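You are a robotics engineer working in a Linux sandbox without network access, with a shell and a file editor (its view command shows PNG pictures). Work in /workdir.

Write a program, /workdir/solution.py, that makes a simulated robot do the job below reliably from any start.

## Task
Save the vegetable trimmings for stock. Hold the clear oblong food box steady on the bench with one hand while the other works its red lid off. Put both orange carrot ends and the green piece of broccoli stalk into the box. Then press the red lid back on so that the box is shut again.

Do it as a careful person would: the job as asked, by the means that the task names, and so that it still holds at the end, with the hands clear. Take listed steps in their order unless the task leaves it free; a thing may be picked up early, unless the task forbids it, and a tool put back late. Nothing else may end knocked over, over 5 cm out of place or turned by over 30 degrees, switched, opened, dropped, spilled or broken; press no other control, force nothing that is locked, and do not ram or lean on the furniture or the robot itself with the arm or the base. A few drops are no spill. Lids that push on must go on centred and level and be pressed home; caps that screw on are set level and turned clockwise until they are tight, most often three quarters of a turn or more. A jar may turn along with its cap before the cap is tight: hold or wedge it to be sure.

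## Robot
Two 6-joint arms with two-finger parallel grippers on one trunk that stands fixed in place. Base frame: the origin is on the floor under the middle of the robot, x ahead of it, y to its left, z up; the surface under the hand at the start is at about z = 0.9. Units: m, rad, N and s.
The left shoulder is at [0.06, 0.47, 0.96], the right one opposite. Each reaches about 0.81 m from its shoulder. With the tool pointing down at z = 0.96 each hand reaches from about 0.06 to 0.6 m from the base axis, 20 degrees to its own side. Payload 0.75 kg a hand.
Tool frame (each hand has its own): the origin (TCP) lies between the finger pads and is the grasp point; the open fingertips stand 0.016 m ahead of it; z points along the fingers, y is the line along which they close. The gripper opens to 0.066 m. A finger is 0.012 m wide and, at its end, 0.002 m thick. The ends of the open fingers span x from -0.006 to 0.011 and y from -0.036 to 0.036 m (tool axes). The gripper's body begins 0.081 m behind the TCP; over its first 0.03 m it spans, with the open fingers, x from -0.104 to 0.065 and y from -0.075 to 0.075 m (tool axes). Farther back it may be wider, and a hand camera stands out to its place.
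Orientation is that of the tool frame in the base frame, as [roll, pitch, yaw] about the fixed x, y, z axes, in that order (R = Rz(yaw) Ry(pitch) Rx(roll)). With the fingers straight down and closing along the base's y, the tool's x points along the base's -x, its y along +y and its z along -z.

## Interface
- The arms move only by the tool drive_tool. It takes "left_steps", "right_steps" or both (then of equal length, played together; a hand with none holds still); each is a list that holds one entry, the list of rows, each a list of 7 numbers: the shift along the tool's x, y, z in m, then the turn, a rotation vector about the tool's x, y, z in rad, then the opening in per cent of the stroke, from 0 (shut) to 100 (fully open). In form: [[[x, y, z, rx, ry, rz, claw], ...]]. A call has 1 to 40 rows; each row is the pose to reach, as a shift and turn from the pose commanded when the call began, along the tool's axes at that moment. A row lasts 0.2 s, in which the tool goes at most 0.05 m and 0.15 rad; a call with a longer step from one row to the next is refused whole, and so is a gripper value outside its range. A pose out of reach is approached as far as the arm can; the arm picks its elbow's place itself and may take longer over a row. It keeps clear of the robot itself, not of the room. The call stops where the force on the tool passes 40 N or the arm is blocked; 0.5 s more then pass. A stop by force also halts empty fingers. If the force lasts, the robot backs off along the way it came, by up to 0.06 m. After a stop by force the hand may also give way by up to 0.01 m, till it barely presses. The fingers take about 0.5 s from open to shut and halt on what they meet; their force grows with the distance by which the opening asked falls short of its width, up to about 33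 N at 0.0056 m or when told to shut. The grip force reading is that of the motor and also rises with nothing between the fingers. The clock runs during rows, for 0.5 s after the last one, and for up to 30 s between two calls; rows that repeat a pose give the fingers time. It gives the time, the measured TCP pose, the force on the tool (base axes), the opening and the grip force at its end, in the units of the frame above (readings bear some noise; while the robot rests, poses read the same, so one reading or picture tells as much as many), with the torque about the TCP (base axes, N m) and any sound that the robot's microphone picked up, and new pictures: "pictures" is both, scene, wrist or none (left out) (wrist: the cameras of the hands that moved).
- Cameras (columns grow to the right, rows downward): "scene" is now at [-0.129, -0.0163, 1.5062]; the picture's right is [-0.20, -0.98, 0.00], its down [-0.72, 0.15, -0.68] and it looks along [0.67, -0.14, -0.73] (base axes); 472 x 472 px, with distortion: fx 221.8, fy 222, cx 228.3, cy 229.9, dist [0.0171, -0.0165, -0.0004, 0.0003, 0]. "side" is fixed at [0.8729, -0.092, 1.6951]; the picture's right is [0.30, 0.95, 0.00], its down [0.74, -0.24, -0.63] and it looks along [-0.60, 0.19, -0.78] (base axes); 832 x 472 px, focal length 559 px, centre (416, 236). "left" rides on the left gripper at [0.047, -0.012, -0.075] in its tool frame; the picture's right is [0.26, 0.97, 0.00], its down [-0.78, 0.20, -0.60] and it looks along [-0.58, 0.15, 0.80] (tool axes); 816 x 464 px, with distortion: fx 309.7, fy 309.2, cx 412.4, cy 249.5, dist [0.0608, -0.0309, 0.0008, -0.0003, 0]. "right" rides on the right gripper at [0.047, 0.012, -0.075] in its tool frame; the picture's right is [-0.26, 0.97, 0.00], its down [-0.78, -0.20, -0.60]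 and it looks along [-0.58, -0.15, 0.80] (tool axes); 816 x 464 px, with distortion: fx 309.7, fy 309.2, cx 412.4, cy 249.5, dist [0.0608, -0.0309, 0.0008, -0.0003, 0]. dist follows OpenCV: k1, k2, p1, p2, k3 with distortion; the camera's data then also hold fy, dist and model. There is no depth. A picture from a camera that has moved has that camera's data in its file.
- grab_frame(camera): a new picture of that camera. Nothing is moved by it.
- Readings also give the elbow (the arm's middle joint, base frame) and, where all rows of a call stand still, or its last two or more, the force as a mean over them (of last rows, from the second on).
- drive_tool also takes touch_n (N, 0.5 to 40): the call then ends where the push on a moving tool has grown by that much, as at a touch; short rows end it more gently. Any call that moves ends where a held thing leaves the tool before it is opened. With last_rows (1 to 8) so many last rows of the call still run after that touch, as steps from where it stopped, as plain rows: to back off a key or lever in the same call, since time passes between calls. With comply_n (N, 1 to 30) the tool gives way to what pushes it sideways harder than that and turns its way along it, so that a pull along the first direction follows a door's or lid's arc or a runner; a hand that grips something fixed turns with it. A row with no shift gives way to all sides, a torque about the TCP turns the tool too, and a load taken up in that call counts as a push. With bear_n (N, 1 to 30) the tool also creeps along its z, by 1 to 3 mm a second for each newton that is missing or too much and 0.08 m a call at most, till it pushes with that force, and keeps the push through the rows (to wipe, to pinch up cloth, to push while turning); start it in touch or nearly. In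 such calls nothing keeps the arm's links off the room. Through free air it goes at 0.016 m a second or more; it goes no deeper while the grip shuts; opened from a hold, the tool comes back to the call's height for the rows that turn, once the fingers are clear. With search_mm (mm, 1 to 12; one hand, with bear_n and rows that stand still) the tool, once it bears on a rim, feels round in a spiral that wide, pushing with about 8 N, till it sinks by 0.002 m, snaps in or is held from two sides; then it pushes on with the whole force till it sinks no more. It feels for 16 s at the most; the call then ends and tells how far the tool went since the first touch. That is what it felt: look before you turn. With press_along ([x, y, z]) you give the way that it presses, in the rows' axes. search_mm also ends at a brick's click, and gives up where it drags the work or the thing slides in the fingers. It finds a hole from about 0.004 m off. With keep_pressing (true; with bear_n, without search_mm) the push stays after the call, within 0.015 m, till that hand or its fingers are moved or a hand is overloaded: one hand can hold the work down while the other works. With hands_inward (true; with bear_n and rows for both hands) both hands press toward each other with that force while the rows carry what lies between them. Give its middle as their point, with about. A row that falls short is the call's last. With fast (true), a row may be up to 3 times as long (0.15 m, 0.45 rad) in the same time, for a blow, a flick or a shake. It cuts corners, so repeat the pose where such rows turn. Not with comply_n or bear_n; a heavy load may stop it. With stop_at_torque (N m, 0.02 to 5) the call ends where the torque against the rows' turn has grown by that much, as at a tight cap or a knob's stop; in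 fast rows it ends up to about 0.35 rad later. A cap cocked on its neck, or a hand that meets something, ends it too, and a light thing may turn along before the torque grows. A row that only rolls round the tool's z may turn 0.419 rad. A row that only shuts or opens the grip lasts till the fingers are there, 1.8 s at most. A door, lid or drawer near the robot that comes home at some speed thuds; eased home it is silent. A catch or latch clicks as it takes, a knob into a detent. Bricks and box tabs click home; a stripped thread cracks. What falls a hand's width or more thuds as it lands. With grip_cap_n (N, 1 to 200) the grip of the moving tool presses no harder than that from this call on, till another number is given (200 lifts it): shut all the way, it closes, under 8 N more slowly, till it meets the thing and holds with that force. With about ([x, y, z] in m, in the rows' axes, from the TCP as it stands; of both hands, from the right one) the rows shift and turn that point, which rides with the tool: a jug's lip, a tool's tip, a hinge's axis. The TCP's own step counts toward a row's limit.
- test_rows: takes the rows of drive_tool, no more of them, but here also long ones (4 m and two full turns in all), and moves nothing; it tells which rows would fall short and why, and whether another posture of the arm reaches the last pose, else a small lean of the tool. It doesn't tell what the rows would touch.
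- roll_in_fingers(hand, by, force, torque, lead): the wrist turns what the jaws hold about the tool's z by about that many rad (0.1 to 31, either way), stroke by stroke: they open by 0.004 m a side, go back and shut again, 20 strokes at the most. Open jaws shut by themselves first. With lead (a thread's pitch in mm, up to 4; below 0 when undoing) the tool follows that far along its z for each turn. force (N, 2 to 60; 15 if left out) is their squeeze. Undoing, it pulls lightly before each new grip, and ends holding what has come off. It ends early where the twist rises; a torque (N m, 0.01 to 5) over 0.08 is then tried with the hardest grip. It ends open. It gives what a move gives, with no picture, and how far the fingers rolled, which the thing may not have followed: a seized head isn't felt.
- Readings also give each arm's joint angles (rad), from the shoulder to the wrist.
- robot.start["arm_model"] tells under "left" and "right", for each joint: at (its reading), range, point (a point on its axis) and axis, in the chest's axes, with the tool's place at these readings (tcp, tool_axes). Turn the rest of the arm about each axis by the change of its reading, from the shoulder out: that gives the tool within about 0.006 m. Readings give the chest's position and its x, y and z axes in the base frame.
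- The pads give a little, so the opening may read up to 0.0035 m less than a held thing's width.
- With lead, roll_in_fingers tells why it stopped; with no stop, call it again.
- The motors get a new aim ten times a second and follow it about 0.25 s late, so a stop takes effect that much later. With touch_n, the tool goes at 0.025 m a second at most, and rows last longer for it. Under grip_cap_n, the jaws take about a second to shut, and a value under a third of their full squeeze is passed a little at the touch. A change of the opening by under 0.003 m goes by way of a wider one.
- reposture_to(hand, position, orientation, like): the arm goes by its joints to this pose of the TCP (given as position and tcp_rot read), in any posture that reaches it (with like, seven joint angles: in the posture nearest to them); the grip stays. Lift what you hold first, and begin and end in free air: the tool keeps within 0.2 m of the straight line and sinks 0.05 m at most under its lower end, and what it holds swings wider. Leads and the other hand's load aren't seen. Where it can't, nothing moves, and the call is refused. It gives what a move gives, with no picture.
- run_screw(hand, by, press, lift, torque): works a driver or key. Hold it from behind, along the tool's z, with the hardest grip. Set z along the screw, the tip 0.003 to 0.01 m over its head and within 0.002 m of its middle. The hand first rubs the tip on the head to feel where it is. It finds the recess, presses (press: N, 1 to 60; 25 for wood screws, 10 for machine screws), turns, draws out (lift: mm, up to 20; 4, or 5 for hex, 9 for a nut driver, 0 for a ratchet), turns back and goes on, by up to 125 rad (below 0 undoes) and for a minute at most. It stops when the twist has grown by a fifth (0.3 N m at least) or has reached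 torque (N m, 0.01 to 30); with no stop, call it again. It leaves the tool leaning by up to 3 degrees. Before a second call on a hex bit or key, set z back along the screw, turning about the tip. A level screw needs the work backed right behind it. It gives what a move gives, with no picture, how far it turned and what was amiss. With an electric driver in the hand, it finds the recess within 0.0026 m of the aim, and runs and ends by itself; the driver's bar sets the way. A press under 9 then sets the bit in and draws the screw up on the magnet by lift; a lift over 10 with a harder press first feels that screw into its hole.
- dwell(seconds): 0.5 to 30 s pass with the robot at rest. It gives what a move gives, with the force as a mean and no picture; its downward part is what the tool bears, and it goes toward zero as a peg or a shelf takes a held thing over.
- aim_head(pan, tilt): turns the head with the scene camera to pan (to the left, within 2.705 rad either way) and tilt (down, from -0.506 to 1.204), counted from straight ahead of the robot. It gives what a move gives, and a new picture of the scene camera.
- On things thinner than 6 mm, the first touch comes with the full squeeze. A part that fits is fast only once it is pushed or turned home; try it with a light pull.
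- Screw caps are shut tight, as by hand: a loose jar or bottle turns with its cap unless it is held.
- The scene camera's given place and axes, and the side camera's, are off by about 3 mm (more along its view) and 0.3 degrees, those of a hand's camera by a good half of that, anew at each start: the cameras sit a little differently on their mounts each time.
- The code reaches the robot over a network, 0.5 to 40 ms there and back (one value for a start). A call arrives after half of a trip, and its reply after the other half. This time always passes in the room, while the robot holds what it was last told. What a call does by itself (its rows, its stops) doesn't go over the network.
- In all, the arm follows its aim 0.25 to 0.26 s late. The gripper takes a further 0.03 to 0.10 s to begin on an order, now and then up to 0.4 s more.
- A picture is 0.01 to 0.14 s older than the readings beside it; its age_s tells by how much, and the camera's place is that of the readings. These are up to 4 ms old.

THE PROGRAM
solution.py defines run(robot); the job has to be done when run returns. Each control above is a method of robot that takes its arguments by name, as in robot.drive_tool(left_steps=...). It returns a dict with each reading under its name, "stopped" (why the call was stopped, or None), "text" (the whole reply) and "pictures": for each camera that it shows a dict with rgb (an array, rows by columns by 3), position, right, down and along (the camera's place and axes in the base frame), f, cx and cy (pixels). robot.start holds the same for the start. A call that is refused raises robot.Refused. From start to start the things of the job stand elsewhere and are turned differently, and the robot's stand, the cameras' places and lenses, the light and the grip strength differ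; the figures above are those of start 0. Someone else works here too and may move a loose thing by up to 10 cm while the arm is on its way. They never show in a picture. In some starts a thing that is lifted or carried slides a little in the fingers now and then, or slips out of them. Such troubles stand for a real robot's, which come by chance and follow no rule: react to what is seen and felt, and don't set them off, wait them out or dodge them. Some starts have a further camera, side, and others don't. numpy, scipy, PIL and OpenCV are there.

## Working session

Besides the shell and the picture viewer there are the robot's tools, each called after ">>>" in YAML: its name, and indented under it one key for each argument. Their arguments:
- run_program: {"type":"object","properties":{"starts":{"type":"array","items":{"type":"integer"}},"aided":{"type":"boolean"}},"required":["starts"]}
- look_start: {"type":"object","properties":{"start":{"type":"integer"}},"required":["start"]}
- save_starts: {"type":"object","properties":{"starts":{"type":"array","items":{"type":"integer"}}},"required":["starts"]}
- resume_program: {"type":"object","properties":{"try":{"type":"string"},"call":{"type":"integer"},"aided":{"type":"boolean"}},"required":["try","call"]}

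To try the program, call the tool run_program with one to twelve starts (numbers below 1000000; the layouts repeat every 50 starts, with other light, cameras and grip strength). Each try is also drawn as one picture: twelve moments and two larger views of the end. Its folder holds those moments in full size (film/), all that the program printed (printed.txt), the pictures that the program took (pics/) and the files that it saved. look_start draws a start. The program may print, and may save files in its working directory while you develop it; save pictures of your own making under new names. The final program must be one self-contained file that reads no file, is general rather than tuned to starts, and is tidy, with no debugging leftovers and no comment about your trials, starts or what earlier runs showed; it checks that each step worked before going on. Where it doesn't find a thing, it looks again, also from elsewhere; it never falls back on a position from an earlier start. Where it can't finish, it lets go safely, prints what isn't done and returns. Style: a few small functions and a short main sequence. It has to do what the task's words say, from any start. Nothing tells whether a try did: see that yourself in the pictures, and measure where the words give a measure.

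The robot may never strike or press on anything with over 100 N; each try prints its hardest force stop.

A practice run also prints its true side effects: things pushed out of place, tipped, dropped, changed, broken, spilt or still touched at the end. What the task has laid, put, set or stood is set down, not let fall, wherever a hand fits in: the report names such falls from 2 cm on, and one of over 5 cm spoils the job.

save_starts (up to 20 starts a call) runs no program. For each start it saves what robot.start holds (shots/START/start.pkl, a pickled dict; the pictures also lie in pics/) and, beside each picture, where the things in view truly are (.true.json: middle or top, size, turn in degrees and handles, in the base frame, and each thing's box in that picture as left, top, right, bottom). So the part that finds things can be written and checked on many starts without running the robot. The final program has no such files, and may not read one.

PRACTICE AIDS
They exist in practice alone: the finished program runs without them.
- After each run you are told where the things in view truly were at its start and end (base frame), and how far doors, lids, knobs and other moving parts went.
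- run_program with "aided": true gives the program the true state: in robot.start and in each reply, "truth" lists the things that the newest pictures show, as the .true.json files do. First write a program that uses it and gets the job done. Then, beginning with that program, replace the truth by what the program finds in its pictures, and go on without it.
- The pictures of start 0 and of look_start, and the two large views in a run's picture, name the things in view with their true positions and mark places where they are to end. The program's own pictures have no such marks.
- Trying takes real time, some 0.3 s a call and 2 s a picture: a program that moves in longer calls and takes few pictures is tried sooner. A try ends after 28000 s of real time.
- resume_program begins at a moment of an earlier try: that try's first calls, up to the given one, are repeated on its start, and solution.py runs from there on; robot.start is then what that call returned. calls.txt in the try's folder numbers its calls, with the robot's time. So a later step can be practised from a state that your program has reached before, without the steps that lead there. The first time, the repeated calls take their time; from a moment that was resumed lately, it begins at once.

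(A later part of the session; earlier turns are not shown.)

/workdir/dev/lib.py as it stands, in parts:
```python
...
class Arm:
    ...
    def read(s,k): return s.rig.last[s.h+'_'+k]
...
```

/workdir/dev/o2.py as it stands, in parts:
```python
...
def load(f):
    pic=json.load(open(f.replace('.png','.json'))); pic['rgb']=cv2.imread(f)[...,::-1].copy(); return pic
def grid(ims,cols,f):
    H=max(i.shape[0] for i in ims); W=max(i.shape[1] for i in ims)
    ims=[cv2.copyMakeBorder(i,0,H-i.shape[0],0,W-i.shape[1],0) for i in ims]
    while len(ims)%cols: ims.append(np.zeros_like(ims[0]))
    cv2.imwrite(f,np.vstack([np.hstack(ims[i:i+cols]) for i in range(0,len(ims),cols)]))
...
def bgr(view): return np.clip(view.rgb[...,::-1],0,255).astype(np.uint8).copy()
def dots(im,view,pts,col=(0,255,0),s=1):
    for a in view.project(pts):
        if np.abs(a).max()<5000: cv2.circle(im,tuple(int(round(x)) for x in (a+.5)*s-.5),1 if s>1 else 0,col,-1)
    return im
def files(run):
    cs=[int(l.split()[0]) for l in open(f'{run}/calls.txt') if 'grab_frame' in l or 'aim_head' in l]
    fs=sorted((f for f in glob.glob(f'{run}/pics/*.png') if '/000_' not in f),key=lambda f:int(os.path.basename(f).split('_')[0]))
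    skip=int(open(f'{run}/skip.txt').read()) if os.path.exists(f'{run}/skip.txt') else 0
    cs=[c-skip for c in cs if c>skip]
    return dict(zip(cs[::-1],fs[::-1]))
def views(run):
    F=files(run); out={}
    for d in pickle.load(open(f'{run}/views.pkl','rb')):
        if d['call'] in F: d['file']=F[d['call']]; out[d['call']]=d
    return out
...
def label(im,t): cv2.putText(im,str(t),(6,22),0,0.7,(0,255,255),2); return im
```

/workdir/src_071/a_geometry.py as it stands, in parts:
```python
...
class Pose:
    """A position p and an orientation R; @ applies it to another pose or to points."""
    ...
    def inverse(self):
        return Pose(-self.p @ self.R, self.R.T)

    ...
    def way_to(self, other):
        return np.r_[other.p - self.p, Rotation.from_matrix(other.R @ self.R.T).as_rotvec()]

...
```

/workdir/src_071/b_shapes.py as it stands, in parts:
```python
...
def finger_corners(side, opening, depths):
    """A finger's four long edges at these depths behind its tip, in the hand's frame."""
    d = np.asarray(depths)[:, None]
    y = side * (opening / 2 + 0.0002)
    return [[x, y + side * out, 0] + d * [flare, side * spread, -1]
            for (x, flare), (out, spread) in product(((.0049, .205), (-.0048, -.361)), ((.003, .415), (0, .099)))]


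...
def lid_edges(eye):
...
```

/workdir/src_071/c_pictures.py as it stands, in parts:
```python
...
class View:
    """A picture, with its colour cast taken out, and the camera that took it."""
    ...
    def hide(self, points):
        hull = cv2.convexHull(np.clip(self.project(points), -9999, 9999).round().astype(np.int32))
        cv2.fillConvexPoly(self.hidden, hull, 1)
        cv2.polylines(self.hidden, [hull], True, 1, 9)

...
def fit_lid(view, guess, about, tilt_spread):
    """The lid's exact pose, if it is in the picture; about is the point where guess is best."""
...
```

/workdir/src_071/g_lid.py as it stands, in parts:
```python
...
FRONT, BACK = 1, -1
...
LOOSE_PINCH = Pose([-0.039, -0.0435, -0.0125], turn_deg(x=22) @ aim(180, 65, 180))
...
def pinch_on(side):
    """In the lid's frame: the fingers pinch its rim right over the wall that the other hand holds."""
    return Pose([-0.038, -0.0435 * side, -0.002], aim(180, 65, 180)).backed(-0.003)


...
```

View /workdir/runs/072_start507/film.png

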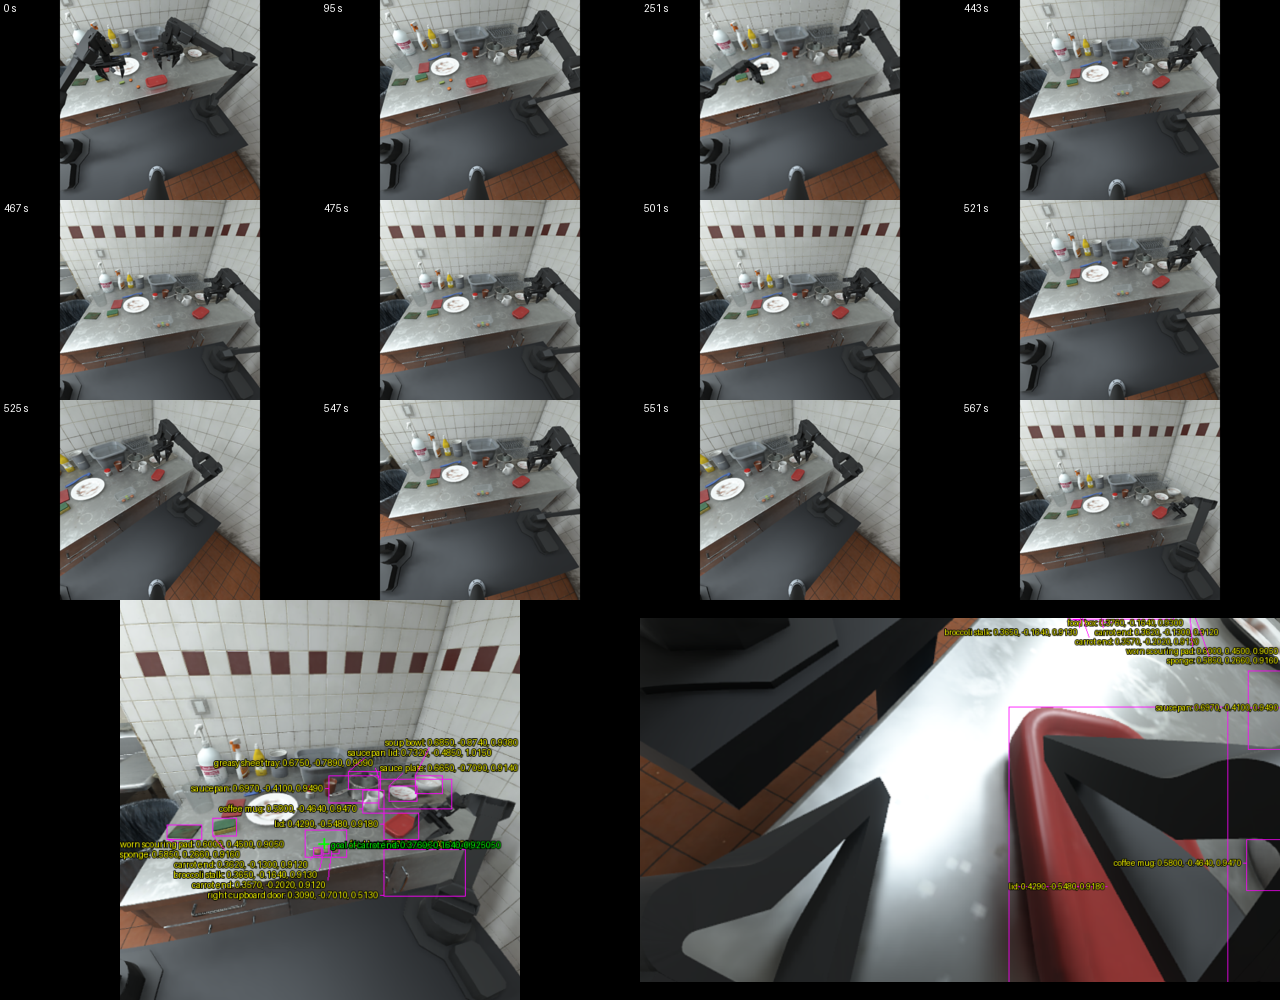

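```bash
cd /workdir && sed -n '205,256p' runs/072_start507/calls.txt | tr '\n' ';'; python3 - <<'E'
exec(open('/workdir/dev/o2.py').read())
r='runs/072_start507'; F=files(r); ks=[k for k in sorted(F) if 208<=k<=282]; print(ks)
ims=[]
for c in ks:
    im=bgr(View(load(F[c])))
    if im.shape[1]<500: im=cv2.resize(im[100:330,60:465],(816,464))
    ims.append(label(cv2.resize(im,None,fx=.42,fy=.42,interpolation=cv2.INTER_AREA),str(c)))
grid(ims,5,'v/a.png')
E
```

```text
205 315.6 s drive_tool;206 315.6 s grab_frame;207 318.2 s drive_tool;208 318.3 s grab_frame;209 321.4 s drive_tool;210 321.4 s grab_frame;211 326.1 s drive_tool;212 326.9 s drive_tool;213 326.9 s grab_frame;214 328.9 s drive_tool;215 329.0 s grab_frame;216 330.6 s drive_tool;217 330.6 s grab_frame;218 332.3 s drive_tool;219 339.2 s drive_tool;220 340.4 s drive_tool;221 342.1 s drive_tool;222 343.0 s drive_tool;223 344.5 s drive_tool;224 345.9 s drive_tool;225 350.2 s drive_tool;226 351.8 s drive_tool;227 352.9 s drive_tool;228 352.9 s grab_frame;229 355.1 s drive_tool;230 355.1 s grab_frame;231 357.4 s drive_tool;232 357.4 s grab_frame;233 360.3 s drive_tool;234 360.3 s grab_frame;235 364.6 s drive_tool;236 365.4 s drive_tool;237 365.5 s grab_frame;238 367.3 s drive_tool;239 367.3 s grab_frame;240 368.7 s drive_tool;241 368.7 s grab_frame;242 370.6 s drive_tool;243 377.5 s drive_tool;244 378.6 s drive_tool;245 380.4 s drive_tool;246 380.4 s grab_frame;247 383.9 s drive_tool;248 385.4 s drive_tool;249 386.7 s drive_tool;250 391.5 s drive_tool;251 393.1 s drive_tool;252 394.2 s drive_tool;253 394.2 s grab_frame;254 396.6 s drive_tool;255 396.7 s grab_frame;256 399.0 s drive_tool;[208, 210, 213, 215, 217, 228, 230, 232, 234, 237, 239, 241, 246, 253, 255, 257, 259, 261, 263, 270, 281, 282]
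```

View /workdir/v/a.png

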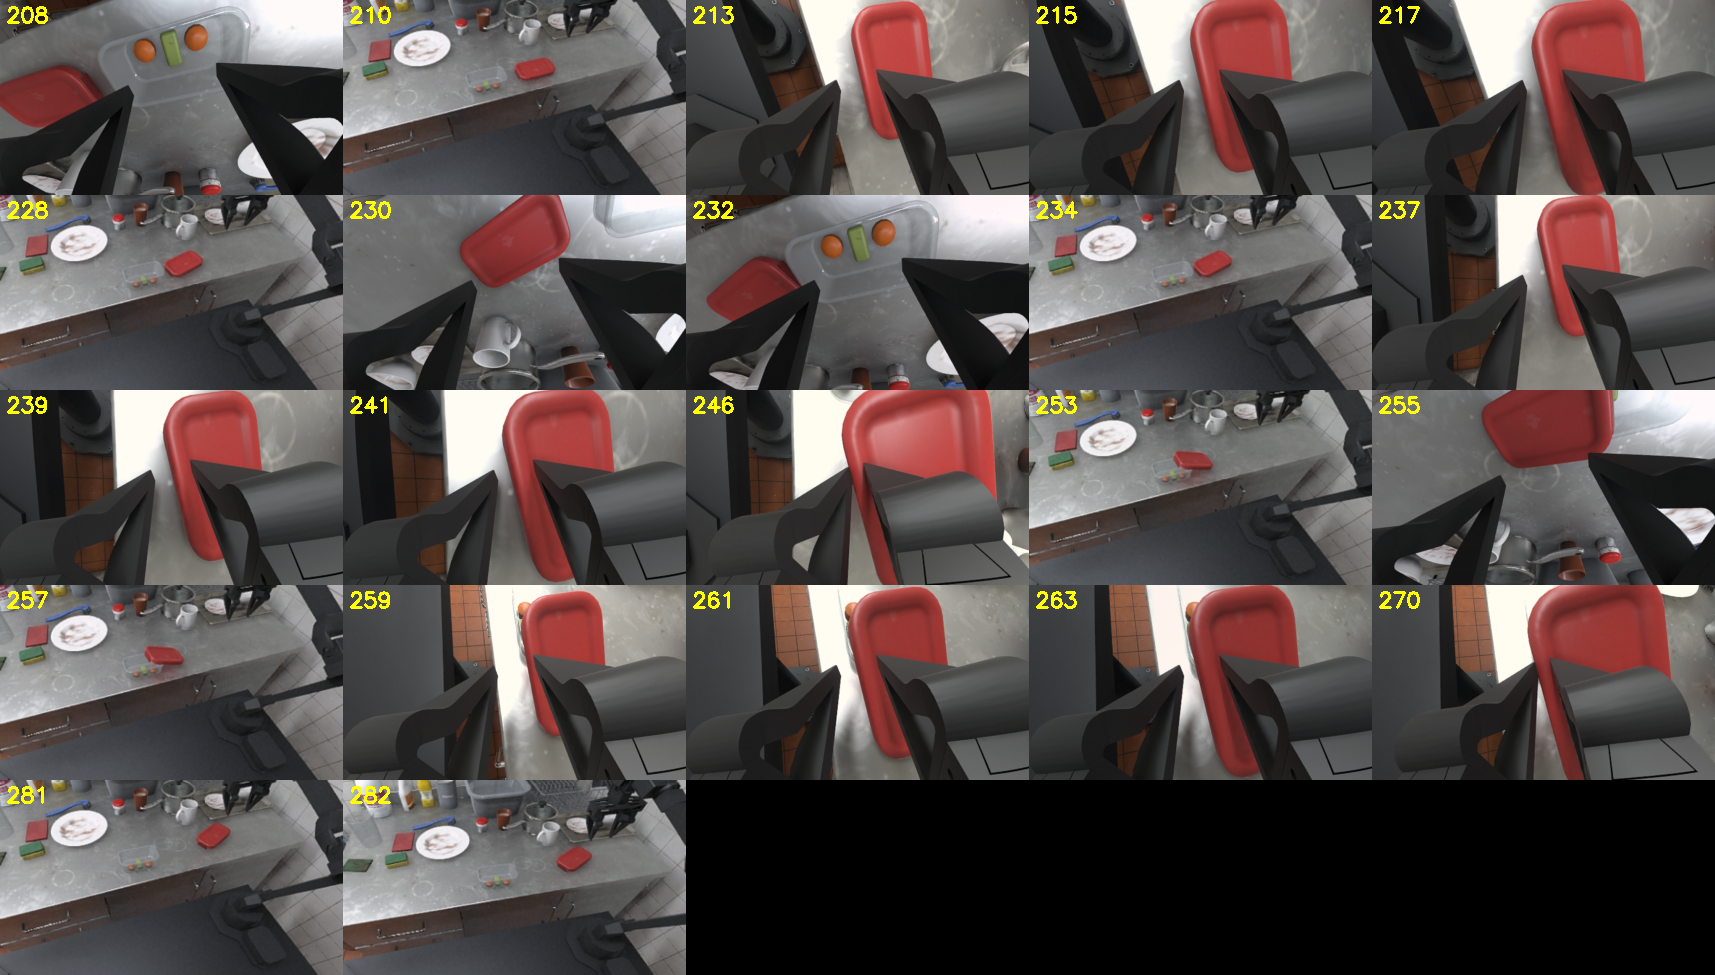

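```bash
cd /workdir && cat dev/o2.py; cat > t58.py <<'E'
exec(open('/workdir/dev/o2.py').read())
np.set_printoptions(precision=1,suppress=True)
V=views('runs/071_start442'); d=list(V.values()); d=[x for x in d if x['hand']=='right'][-1]
mount=Pose(*d['pose']).inverse()@Pose(*d['cam'])
def held(f,width=0.0108):
    v=View(load(f)); pose=v.pose@mount.inverse()
    for side in (1,-1): v.hide(pose@np.vstack(finger_corners(side,width,(0,.03,.06,.08))))
    return v,pose
F=files('runs/072_start507'); ims=[]
for c in (246,270):
    for name,exp in (('front',pinch_on(FRONT)),('loose',LOOSE_PINCH)):
        v,pose=held(F[c]); lid=fit_lid(v,pose@exp.inverse(),pose.p,0.08)
        im=bgr(v)
        if lid:
            g=lid.inverse()@pose; print(c,name,g.p*1000,np.degrees(pinch_on(FRONT).way_to(g)[3:])); dots(im,v,lid@lid_edges(lid.inverse()@v.pose.p)[0],(255,255,0))
        else: print(c,name,None)
        ims.append(label(im,f'{c} {name}'))
grid(ims,2,'v/a.png')
E
python3 t58.py
```

```text
import json,sys,glob,os,pickle,time
exec(''.join(open('/workdir/src/'+f).read() for f in sorted(os.listdir('/workdir/src')) if f.endswith('.py')))
np.set_printoptions(precision=4, suppress=True, linewidth=170)
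def load(f):
    pic=json.load(open(f.replace('.png','.json'))); pic['rgb']=cv2.imread(f)[...,::-1].copy(); return pic
def grid(ims,cols,f):
    H=max(i.shape[0] for i in ims); W=max(i.shape[1] for i in ims)
    ims=[cv2.copyMakeBorder(i,0,H-i.shape[0],0,W-i.shape[1],0) for i in ims]
    while len(ims)%cols: ims.append(np.zeros_like(ims[0]))
    cv2.imwrite(f,np.vstack([np.hstack(ims[i:i+cols]) for i in range(0,len(ims),cols)]))
def TRUE(s):
    out={}
    for f in glob.glob(f'/workdir/shots/{s}/pics/*.true.json'):
        for t in json.load(open(f))['things']: out[(t['name'],tuple(t.get('centre',t.get('top',[0,0,0]))))]=t
    return list(out.values())
def bgr(view): return np.clip(view.rgb[...,::-1],0,255).astype(np.uint8).copy()
def dots(im,view,pts,col=(0,255,0),s=1):
    for a in view.project(pts):
        if np.abs(a).max()<5000: cv2.circle(im,tuple(int(round(x)) for x in (a+.5)*s-.5),1 if s>1 else 0,col,-1)
    return im
def files(run):
    cs=[int(l.split()[0]) for l in open(f'{run}/calls.txt') if 'grab_frame' in l or 'aim_head' in l]
    fs=sorted((f for f in glob.glob(f'{run}/pics/*.png') if '/000_' not in f),key=lambda f:int(os.path.basename(f).split('_')[0]))
    skip=int(open(f'{run}/skip.txt').read()) if os.path.exists(f'{run}/skip.txt') else 0
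    cs=[c-skip for c in cs if c>skip]
    return dict(zip(cs[::-1],fs[::-1]))
def views(run):
    F=files(run); out={}
    for d in pickle.load(open(f'{run}/views.pkl','rb')):
        if d['call'] in F: d['file']=F[d['call']]; out[d['call']]=d
    return out
def mkview(d):
    v=View(load(d['file'])); v.pose=Pose(*d['cam']); P=Pose(*d['pose'])
    for side in (1,-1): v.hide(P@np.vstack(finger_corners(side,d['width'],(0,0.03,0.06,0.08))))
    return v
def label(im,t): cv2.putText(im,str(t),(6,22),0,0.7,(0,255,255),2); return im
246 front [-34.9 -42.   -3.9] [ 2.4 -0.  -0.9]
246 loose None
270 front [-34.7 -41.5  -1.6] [ 6.5  0.7 -1.4]
270 loose [-37.3 -41.6 -15.9] [16.2  0.4 -1.4]
```

View /workdir/v/a.png

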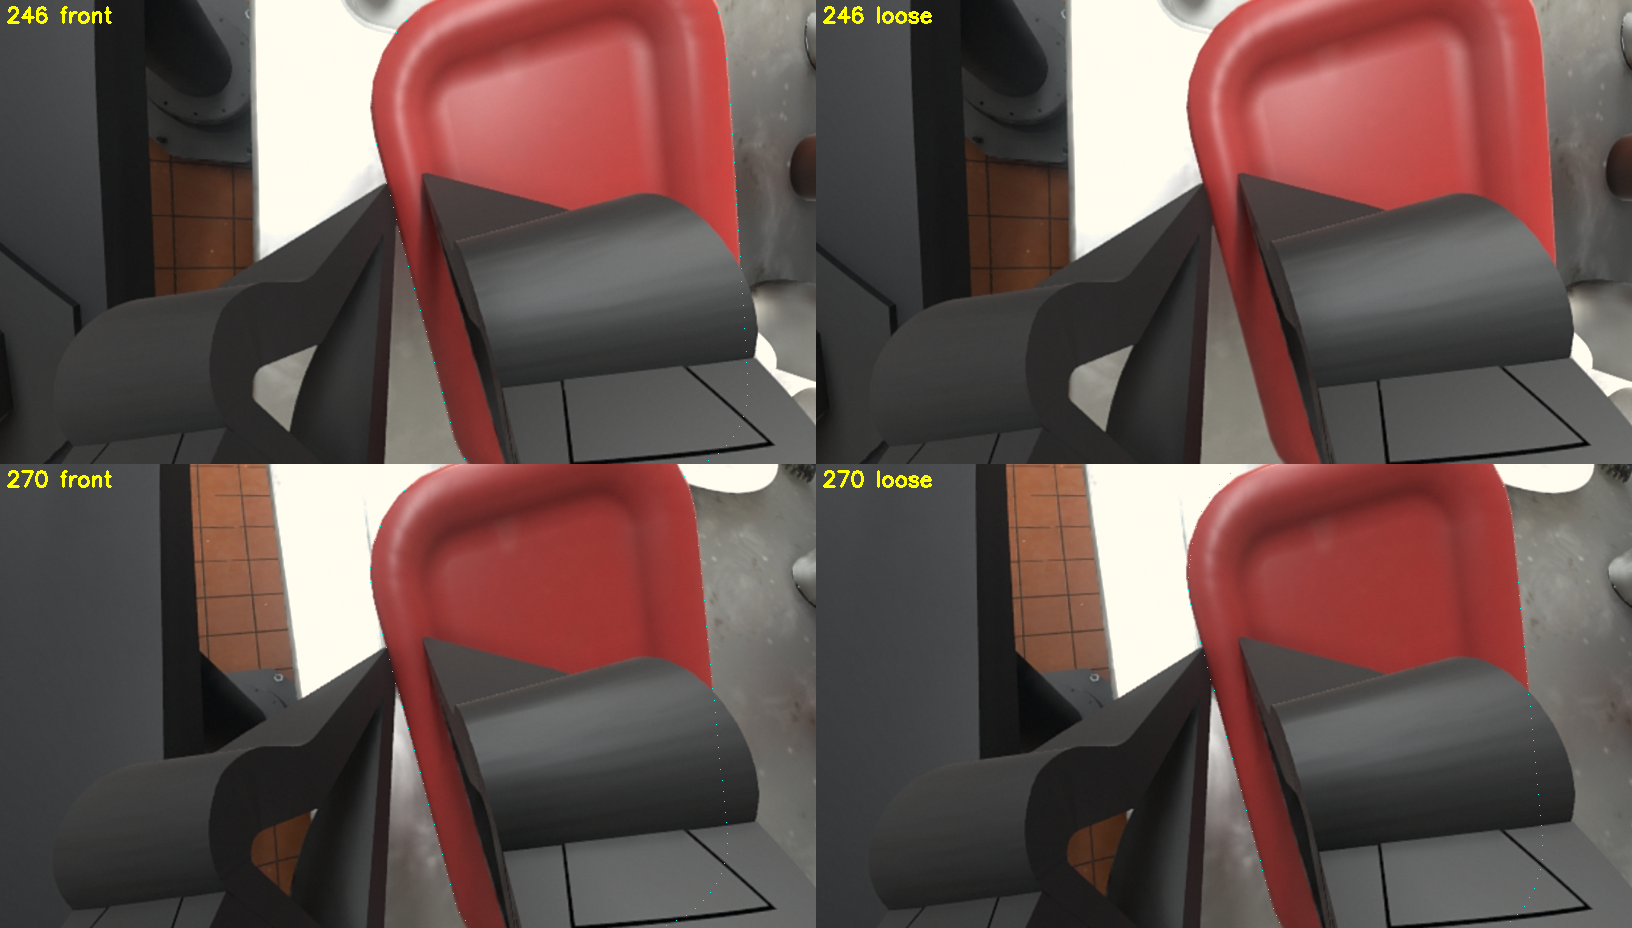

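```bash
cd /workdir; ls src; wc -l src/*; cat build.sh
```

```text
a_geometry.py
b_shapes.py
c_pictures.py
d_arms.py
e_looking.py
f_trimmings.py
g_lid.py
h_main.py
  120 src/a_geometry.py
  107 src/b_shapes.py
  258 src/c_pictures.py
  259 src/d_arms.py
  147 src/e_looking.py
  149 src/f_trimmings.py
  174 src/g_lid.py
   37 src/h_main.py
 1251 total
#!/bin/bash
cd /workdir; cat src/*.py "$@" > solution.py; python3 -m pyflakes solution.py 2>/dev/null | head; python3 -c "import ast;ast.parse(open('solution.py').read())"
```

```bash
cd /workdir; cat src/g_*.py src/h_*.py
```

```text
# ------------------------------------------------------------------------------------ the lid

FRONT, BACK = 1, -1
HOOK = np.array([-0.083, -0.047, -0.017])     # the corner of the lid's skirt that goes over the rim first
HOOK_PATH = (   # its place over the rim's corner in mm; how far the lid's right end and back edge are raised
    (-7, -7, 27, 7, 0), (-7, -7, 14, 7, 0), (-7, -7, 2, 7, 0),     # the left tab comes down beside the box,
    (6, -7, 2, 7, 0), (8, -7, 2, 0, 0),                            # meets it and lets the right tab down;
    (7, -7, -6, 0, 18), (7, 10, -6, 0, 18), (7, 11, -6, 0, 4))     # then the front skirt does the same
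# A loose lid stands on its tabs. The inner finger tips it till its skirt meets the bench; the hand leans with it.
LOOSE_PINCH = Pose([-0.039, -0.0435, -0.0125], turn_deg(x=22) @ aim(180, 65, 180))


def hold_on(side):
    """In the lid's frame: the fingers grip one long wall and the far corner, low and clear of the lid's tab."""
    return Pose([-0.0528, -0.0066 * side, 0.0068 - LID_SHUT], aim(22 * side, 35))


def pinch_on(side):
    """In the lid's frame: the fingers pinch its rim right over the wall that the other hand holds."""
    return Pose([-0.038, -0.0435 * side, -0.002], aim(180, 65, 180)).backed(-0.003)


def way_of_hold(lid, side):
    hold, points = lid @ hold_on(side), hand_points(STROKE)
    return np.vstack([hold.backed(distance) @ points for distance in (0, 0.01, 0.02, 0.03)])


def in_the_way(stock, lid, side):
    return [thing for thing in stock.outside if gap([thing], way_of_hold(lid, side)) < 0.009]


def clear_the_way(rig):
    """Chooses the side from which the left hand holds the box, and lays aside the trimmings that lie there."""
    for _ in range(5):
        stock = take_stock(rig)
        rig.lid = lid = rig.box.moved(LID_SHUT * UP)
        ease = {side: rig.left.ease(lid @ hold_on(side), (lid @ hold_on(side)).backed(0.05)) for side in (FRONT, BACK)}
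        side = best_first((30 * min(room, 0.06) - 9 * (room < 0) - len(in_the_way(stock, lid, side)), side)
                          for side, room in ease.items())[0]
        check(ease[side] > -0.06, "the left hand cannot reach the box")
        if not in_the_way(stock, lid, side):
            return stock, side
        move_aside(rig, stock, in_the_way(stock, lid, side), way_of_hold(lid, side))
    raise Trouble("the way to the box is not free")


def approach(hand, place, distances, tilt_spread=0.01):
    """Comes to a place in the lid's frame along the fingers, and looks at the lid at each of these distances."""
    lid = hand.rig.lid
    hand.travel((lid @ place).backed(distances[0]))
    for distance in (*distances[1:], 0):
        last, lid = lid, see_lid(hand, lid, tilt_spread)
        check(lid.distance(last) < 0.015, "the lid has been moved")
        hand.go(hand.leaning((lid @ place).backed(distance)), step=0.008 if distance else 0.004, touching=not distance)


def hold_box(hand, side):
    approach(hand, hold_on(side), (0.12, 0.053, 0.033, 0.018))
    for force in (3, 14):
        hand.jaws(0.0515, force, rows=8)
        check(hand.width > 0.06, "the left hand has no hold on the box")


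def pinch_lid(hand, pinch, tilt_spread=0.01):
    hand.rise()
    hand.opening = 0.03
    approach(hand, pinch, (0.08, 0.04, 0.018), tilt_spread)
    hand.jaws(0, force=5, rows=8)
    hand.jaws(0)
    check(0.007 < hand.width < 0.015, "the fingers have missed the lid's rim")
    hand.refuge = hand.pose


def grip_on_lid(hand, expected):
    """The hand's pose in the frame of the lid that it holds, as its camera sees it."""
    check(hand.width > 0.006, "the lid has slipped out")
    return see_lid(hand, hand.pose @ expected.inverse(), 0.08).inverse() @ hand.pose


def parking_place(rig, stock, pinch):
    return first((spot for spot in free_spots(stock, LID.points, rig.box @ Pose([0.21, 0, LID_LYING]))
                  if spot.distance(rig.box) > 0.19 and rig.right.ease(spot @ pinch, spot @ LOOSE_PINCH) > 0.1),
                 "there is no free place for the lid")


def park_lid(hand, spot, pinch):
    """Lifts the pinched lid off the box and lays it on the bench."""
    for lift in (0.006, 0.014, 0.02):
        check(not hand.rig.shut, "the lid has not come off")
        hand.go(hand.pose.moved(lift * UP), step=0.004, touching=True)
    grip = grip_on_lid(hand, pinch)
    hand.refuge = spot @ grip
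    hand.travel(hand.refuge.moved(0.02 * UP))
    hand.go((spot @ grip_on_lid(hand, grip)).moved(-0.001 * UP), step=0.004, touching=True)
    hand.rig.lid = spot
    hand.release()


def open_box(rig):
    if not rig.shut:
        return take_loose_lid_off(rig)
    stock, side = clear_the_way(rig)
    spot = parking_place(rig, stock, pinch_on(side))
    rig.right.rest()
    hold_box(rig.left, side)
    pinch_lid(rig.right, pinch_on(side))
    for _ in range(10):
        if rig.shut and rig.left.width > 0.056:
            rig.right.shove(0.003)
    park_lid(rig.right, spot, pinch_on(side))
    rig.left.release()


def take_loose_lid_off(rig):
    if find_lid(rig).p[2] > BENCH + LID_LYING + 0.012:
        spot = parking_place(rig, Stock([], [], bench_room(rig.overview(), rig.home)), pinch_on(FRONT))
        pinch_lid(rig.right, LOOSE_PINCH, 0.05)
        park_lid(rig.right, spot, pinch_on(FRONT))


def hooked(box, x, y, z, end_deg, edge_deg):
    R = turn_deg(x=edge_deg, y=-end_deg)
    return box @ Pose(HOOK + (LID_SHUT + 0.01) * UP + np.array([x, y, z]) / 1000 - R @ HOOK, R)


def is_home(lid):
    rise = (lid @ oblong(*LID.half_sides, LID.radius)[0])[:, 2] - BENCH - LID_SHUT
    return rise.max() < 0.007 and rise.mean() > -0.003


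def lay_lid_on(rig):
    """The skirt fits too closely to drop on. It is hooked over the rim at one end and one side, then levelled."""
    hand = rig.right
    see_box_at_home(rig)
    contents = trimmings_in(rig.overview(), rig.box)
    pinch_lid(hand, LOOSE_PINCH, 0.03)
    hand.rise()
    grip = grip_on_lid(hand, pinch_on(FRONT))
    hand.travel(hooked(rig.box, *HOOK_PATH[0]) @ grip)
    seen = trimmings_in(rig.view("scene"), rig.box)      # the lid hides the box from the hand's camera
    if contents and seen:
        check(any(nearest(contents, thing.pose, 0.012) for thing in seen), "the box has been moved")
    grip = grip_on_lid(hand, grip)
    for index, stage in enumerate(HOOK_PATH[1:]):
        hand.go(hooked(rig.box, *stage) @ grip, step=0.003, touching=index > 0)
    rig.lid = hand.pose @ grip.inverse()
    hand.release()


def press_lid(rig):
    hand, middle = rig.right, Pose(-0.0035 * UP, aim(90, 90))
    hand.rise()
    hand.opening = 0
    hand.travel((rig.lid @ middle).backed(0.07))
    check(is_home(see_lid(hand, rig.lid, 0.05)), "the lid has not gone over the rim")
    approach(hand, middle, (0.06, 0.025))
    for count in range(9):
        if count < 3 or not rig.shut:
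            hand.shove(-0.003)
    hand.go(hand.leaning(hand.pose.moved(0.03 * UP)), step=0.005, touching=True)
    hand.opening = STROKE
    hand.travel(rig.lid @ LID_LOOKOUTS["right"][1])
    check(is_home(see_lid(hand, rig.lid, 0.03)) and rig.shut, "the lid has not snapped home")


def shut_box(rig):
    if not rig.shut:
        take_loose_lid_off(rig)
        lay_lid_on(rig)
    press_lid(rig)
    see_box_at_home(rig)
    check(rig.shut, "the lid has come off again")


# ------------------------------------------------------------------------------------ the job

def let_go(rig):
    """Sets down what a hand carries and takes both hands away."""
    for hand in (rig.right, rig.left):
        hand.drive([hand.command] * 5)      # fingers that have lost their load get time to shut
        if hand.refuge and hand.width > 0.006:
            if hand.refuge.distance(hand.pose) > 0.03:
                hand.travel(hand.refuge.moved(0.02 * UP))
            hand.go(hand.refuge, step=0.005, touching=True)
        hand.release()
        hand.rest()


def persist(rig, step, tries):
    """Runs a step till it works, letting go after each trouble."""
    for _ in range(tries):
        try:
            step(rig)
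            return True
        except (Trouble, rig.robot.Refused) as trouble:
            print(f"{step.__name__}: {trouble}")
            if step is not let_go:
                persist(rig, let_go, 3)
    return False


def run(robot):
    rig = Rig(robot)
    steps = [(find_box, "find the box"), (open_box, "take the lid off"),
             (fill_box, "put the trimmings in"), (shut_box, "press the lid on")]
    for index, (step, _) in enumerate(steps):
        if not persist(rig, step, 8):
            print("Not done:", ", ".join(words for _, words in steps[index:]))
            return
    persist(rig, let_go, 3)
    print("The trimmings are in the box and the box is shut.")
```

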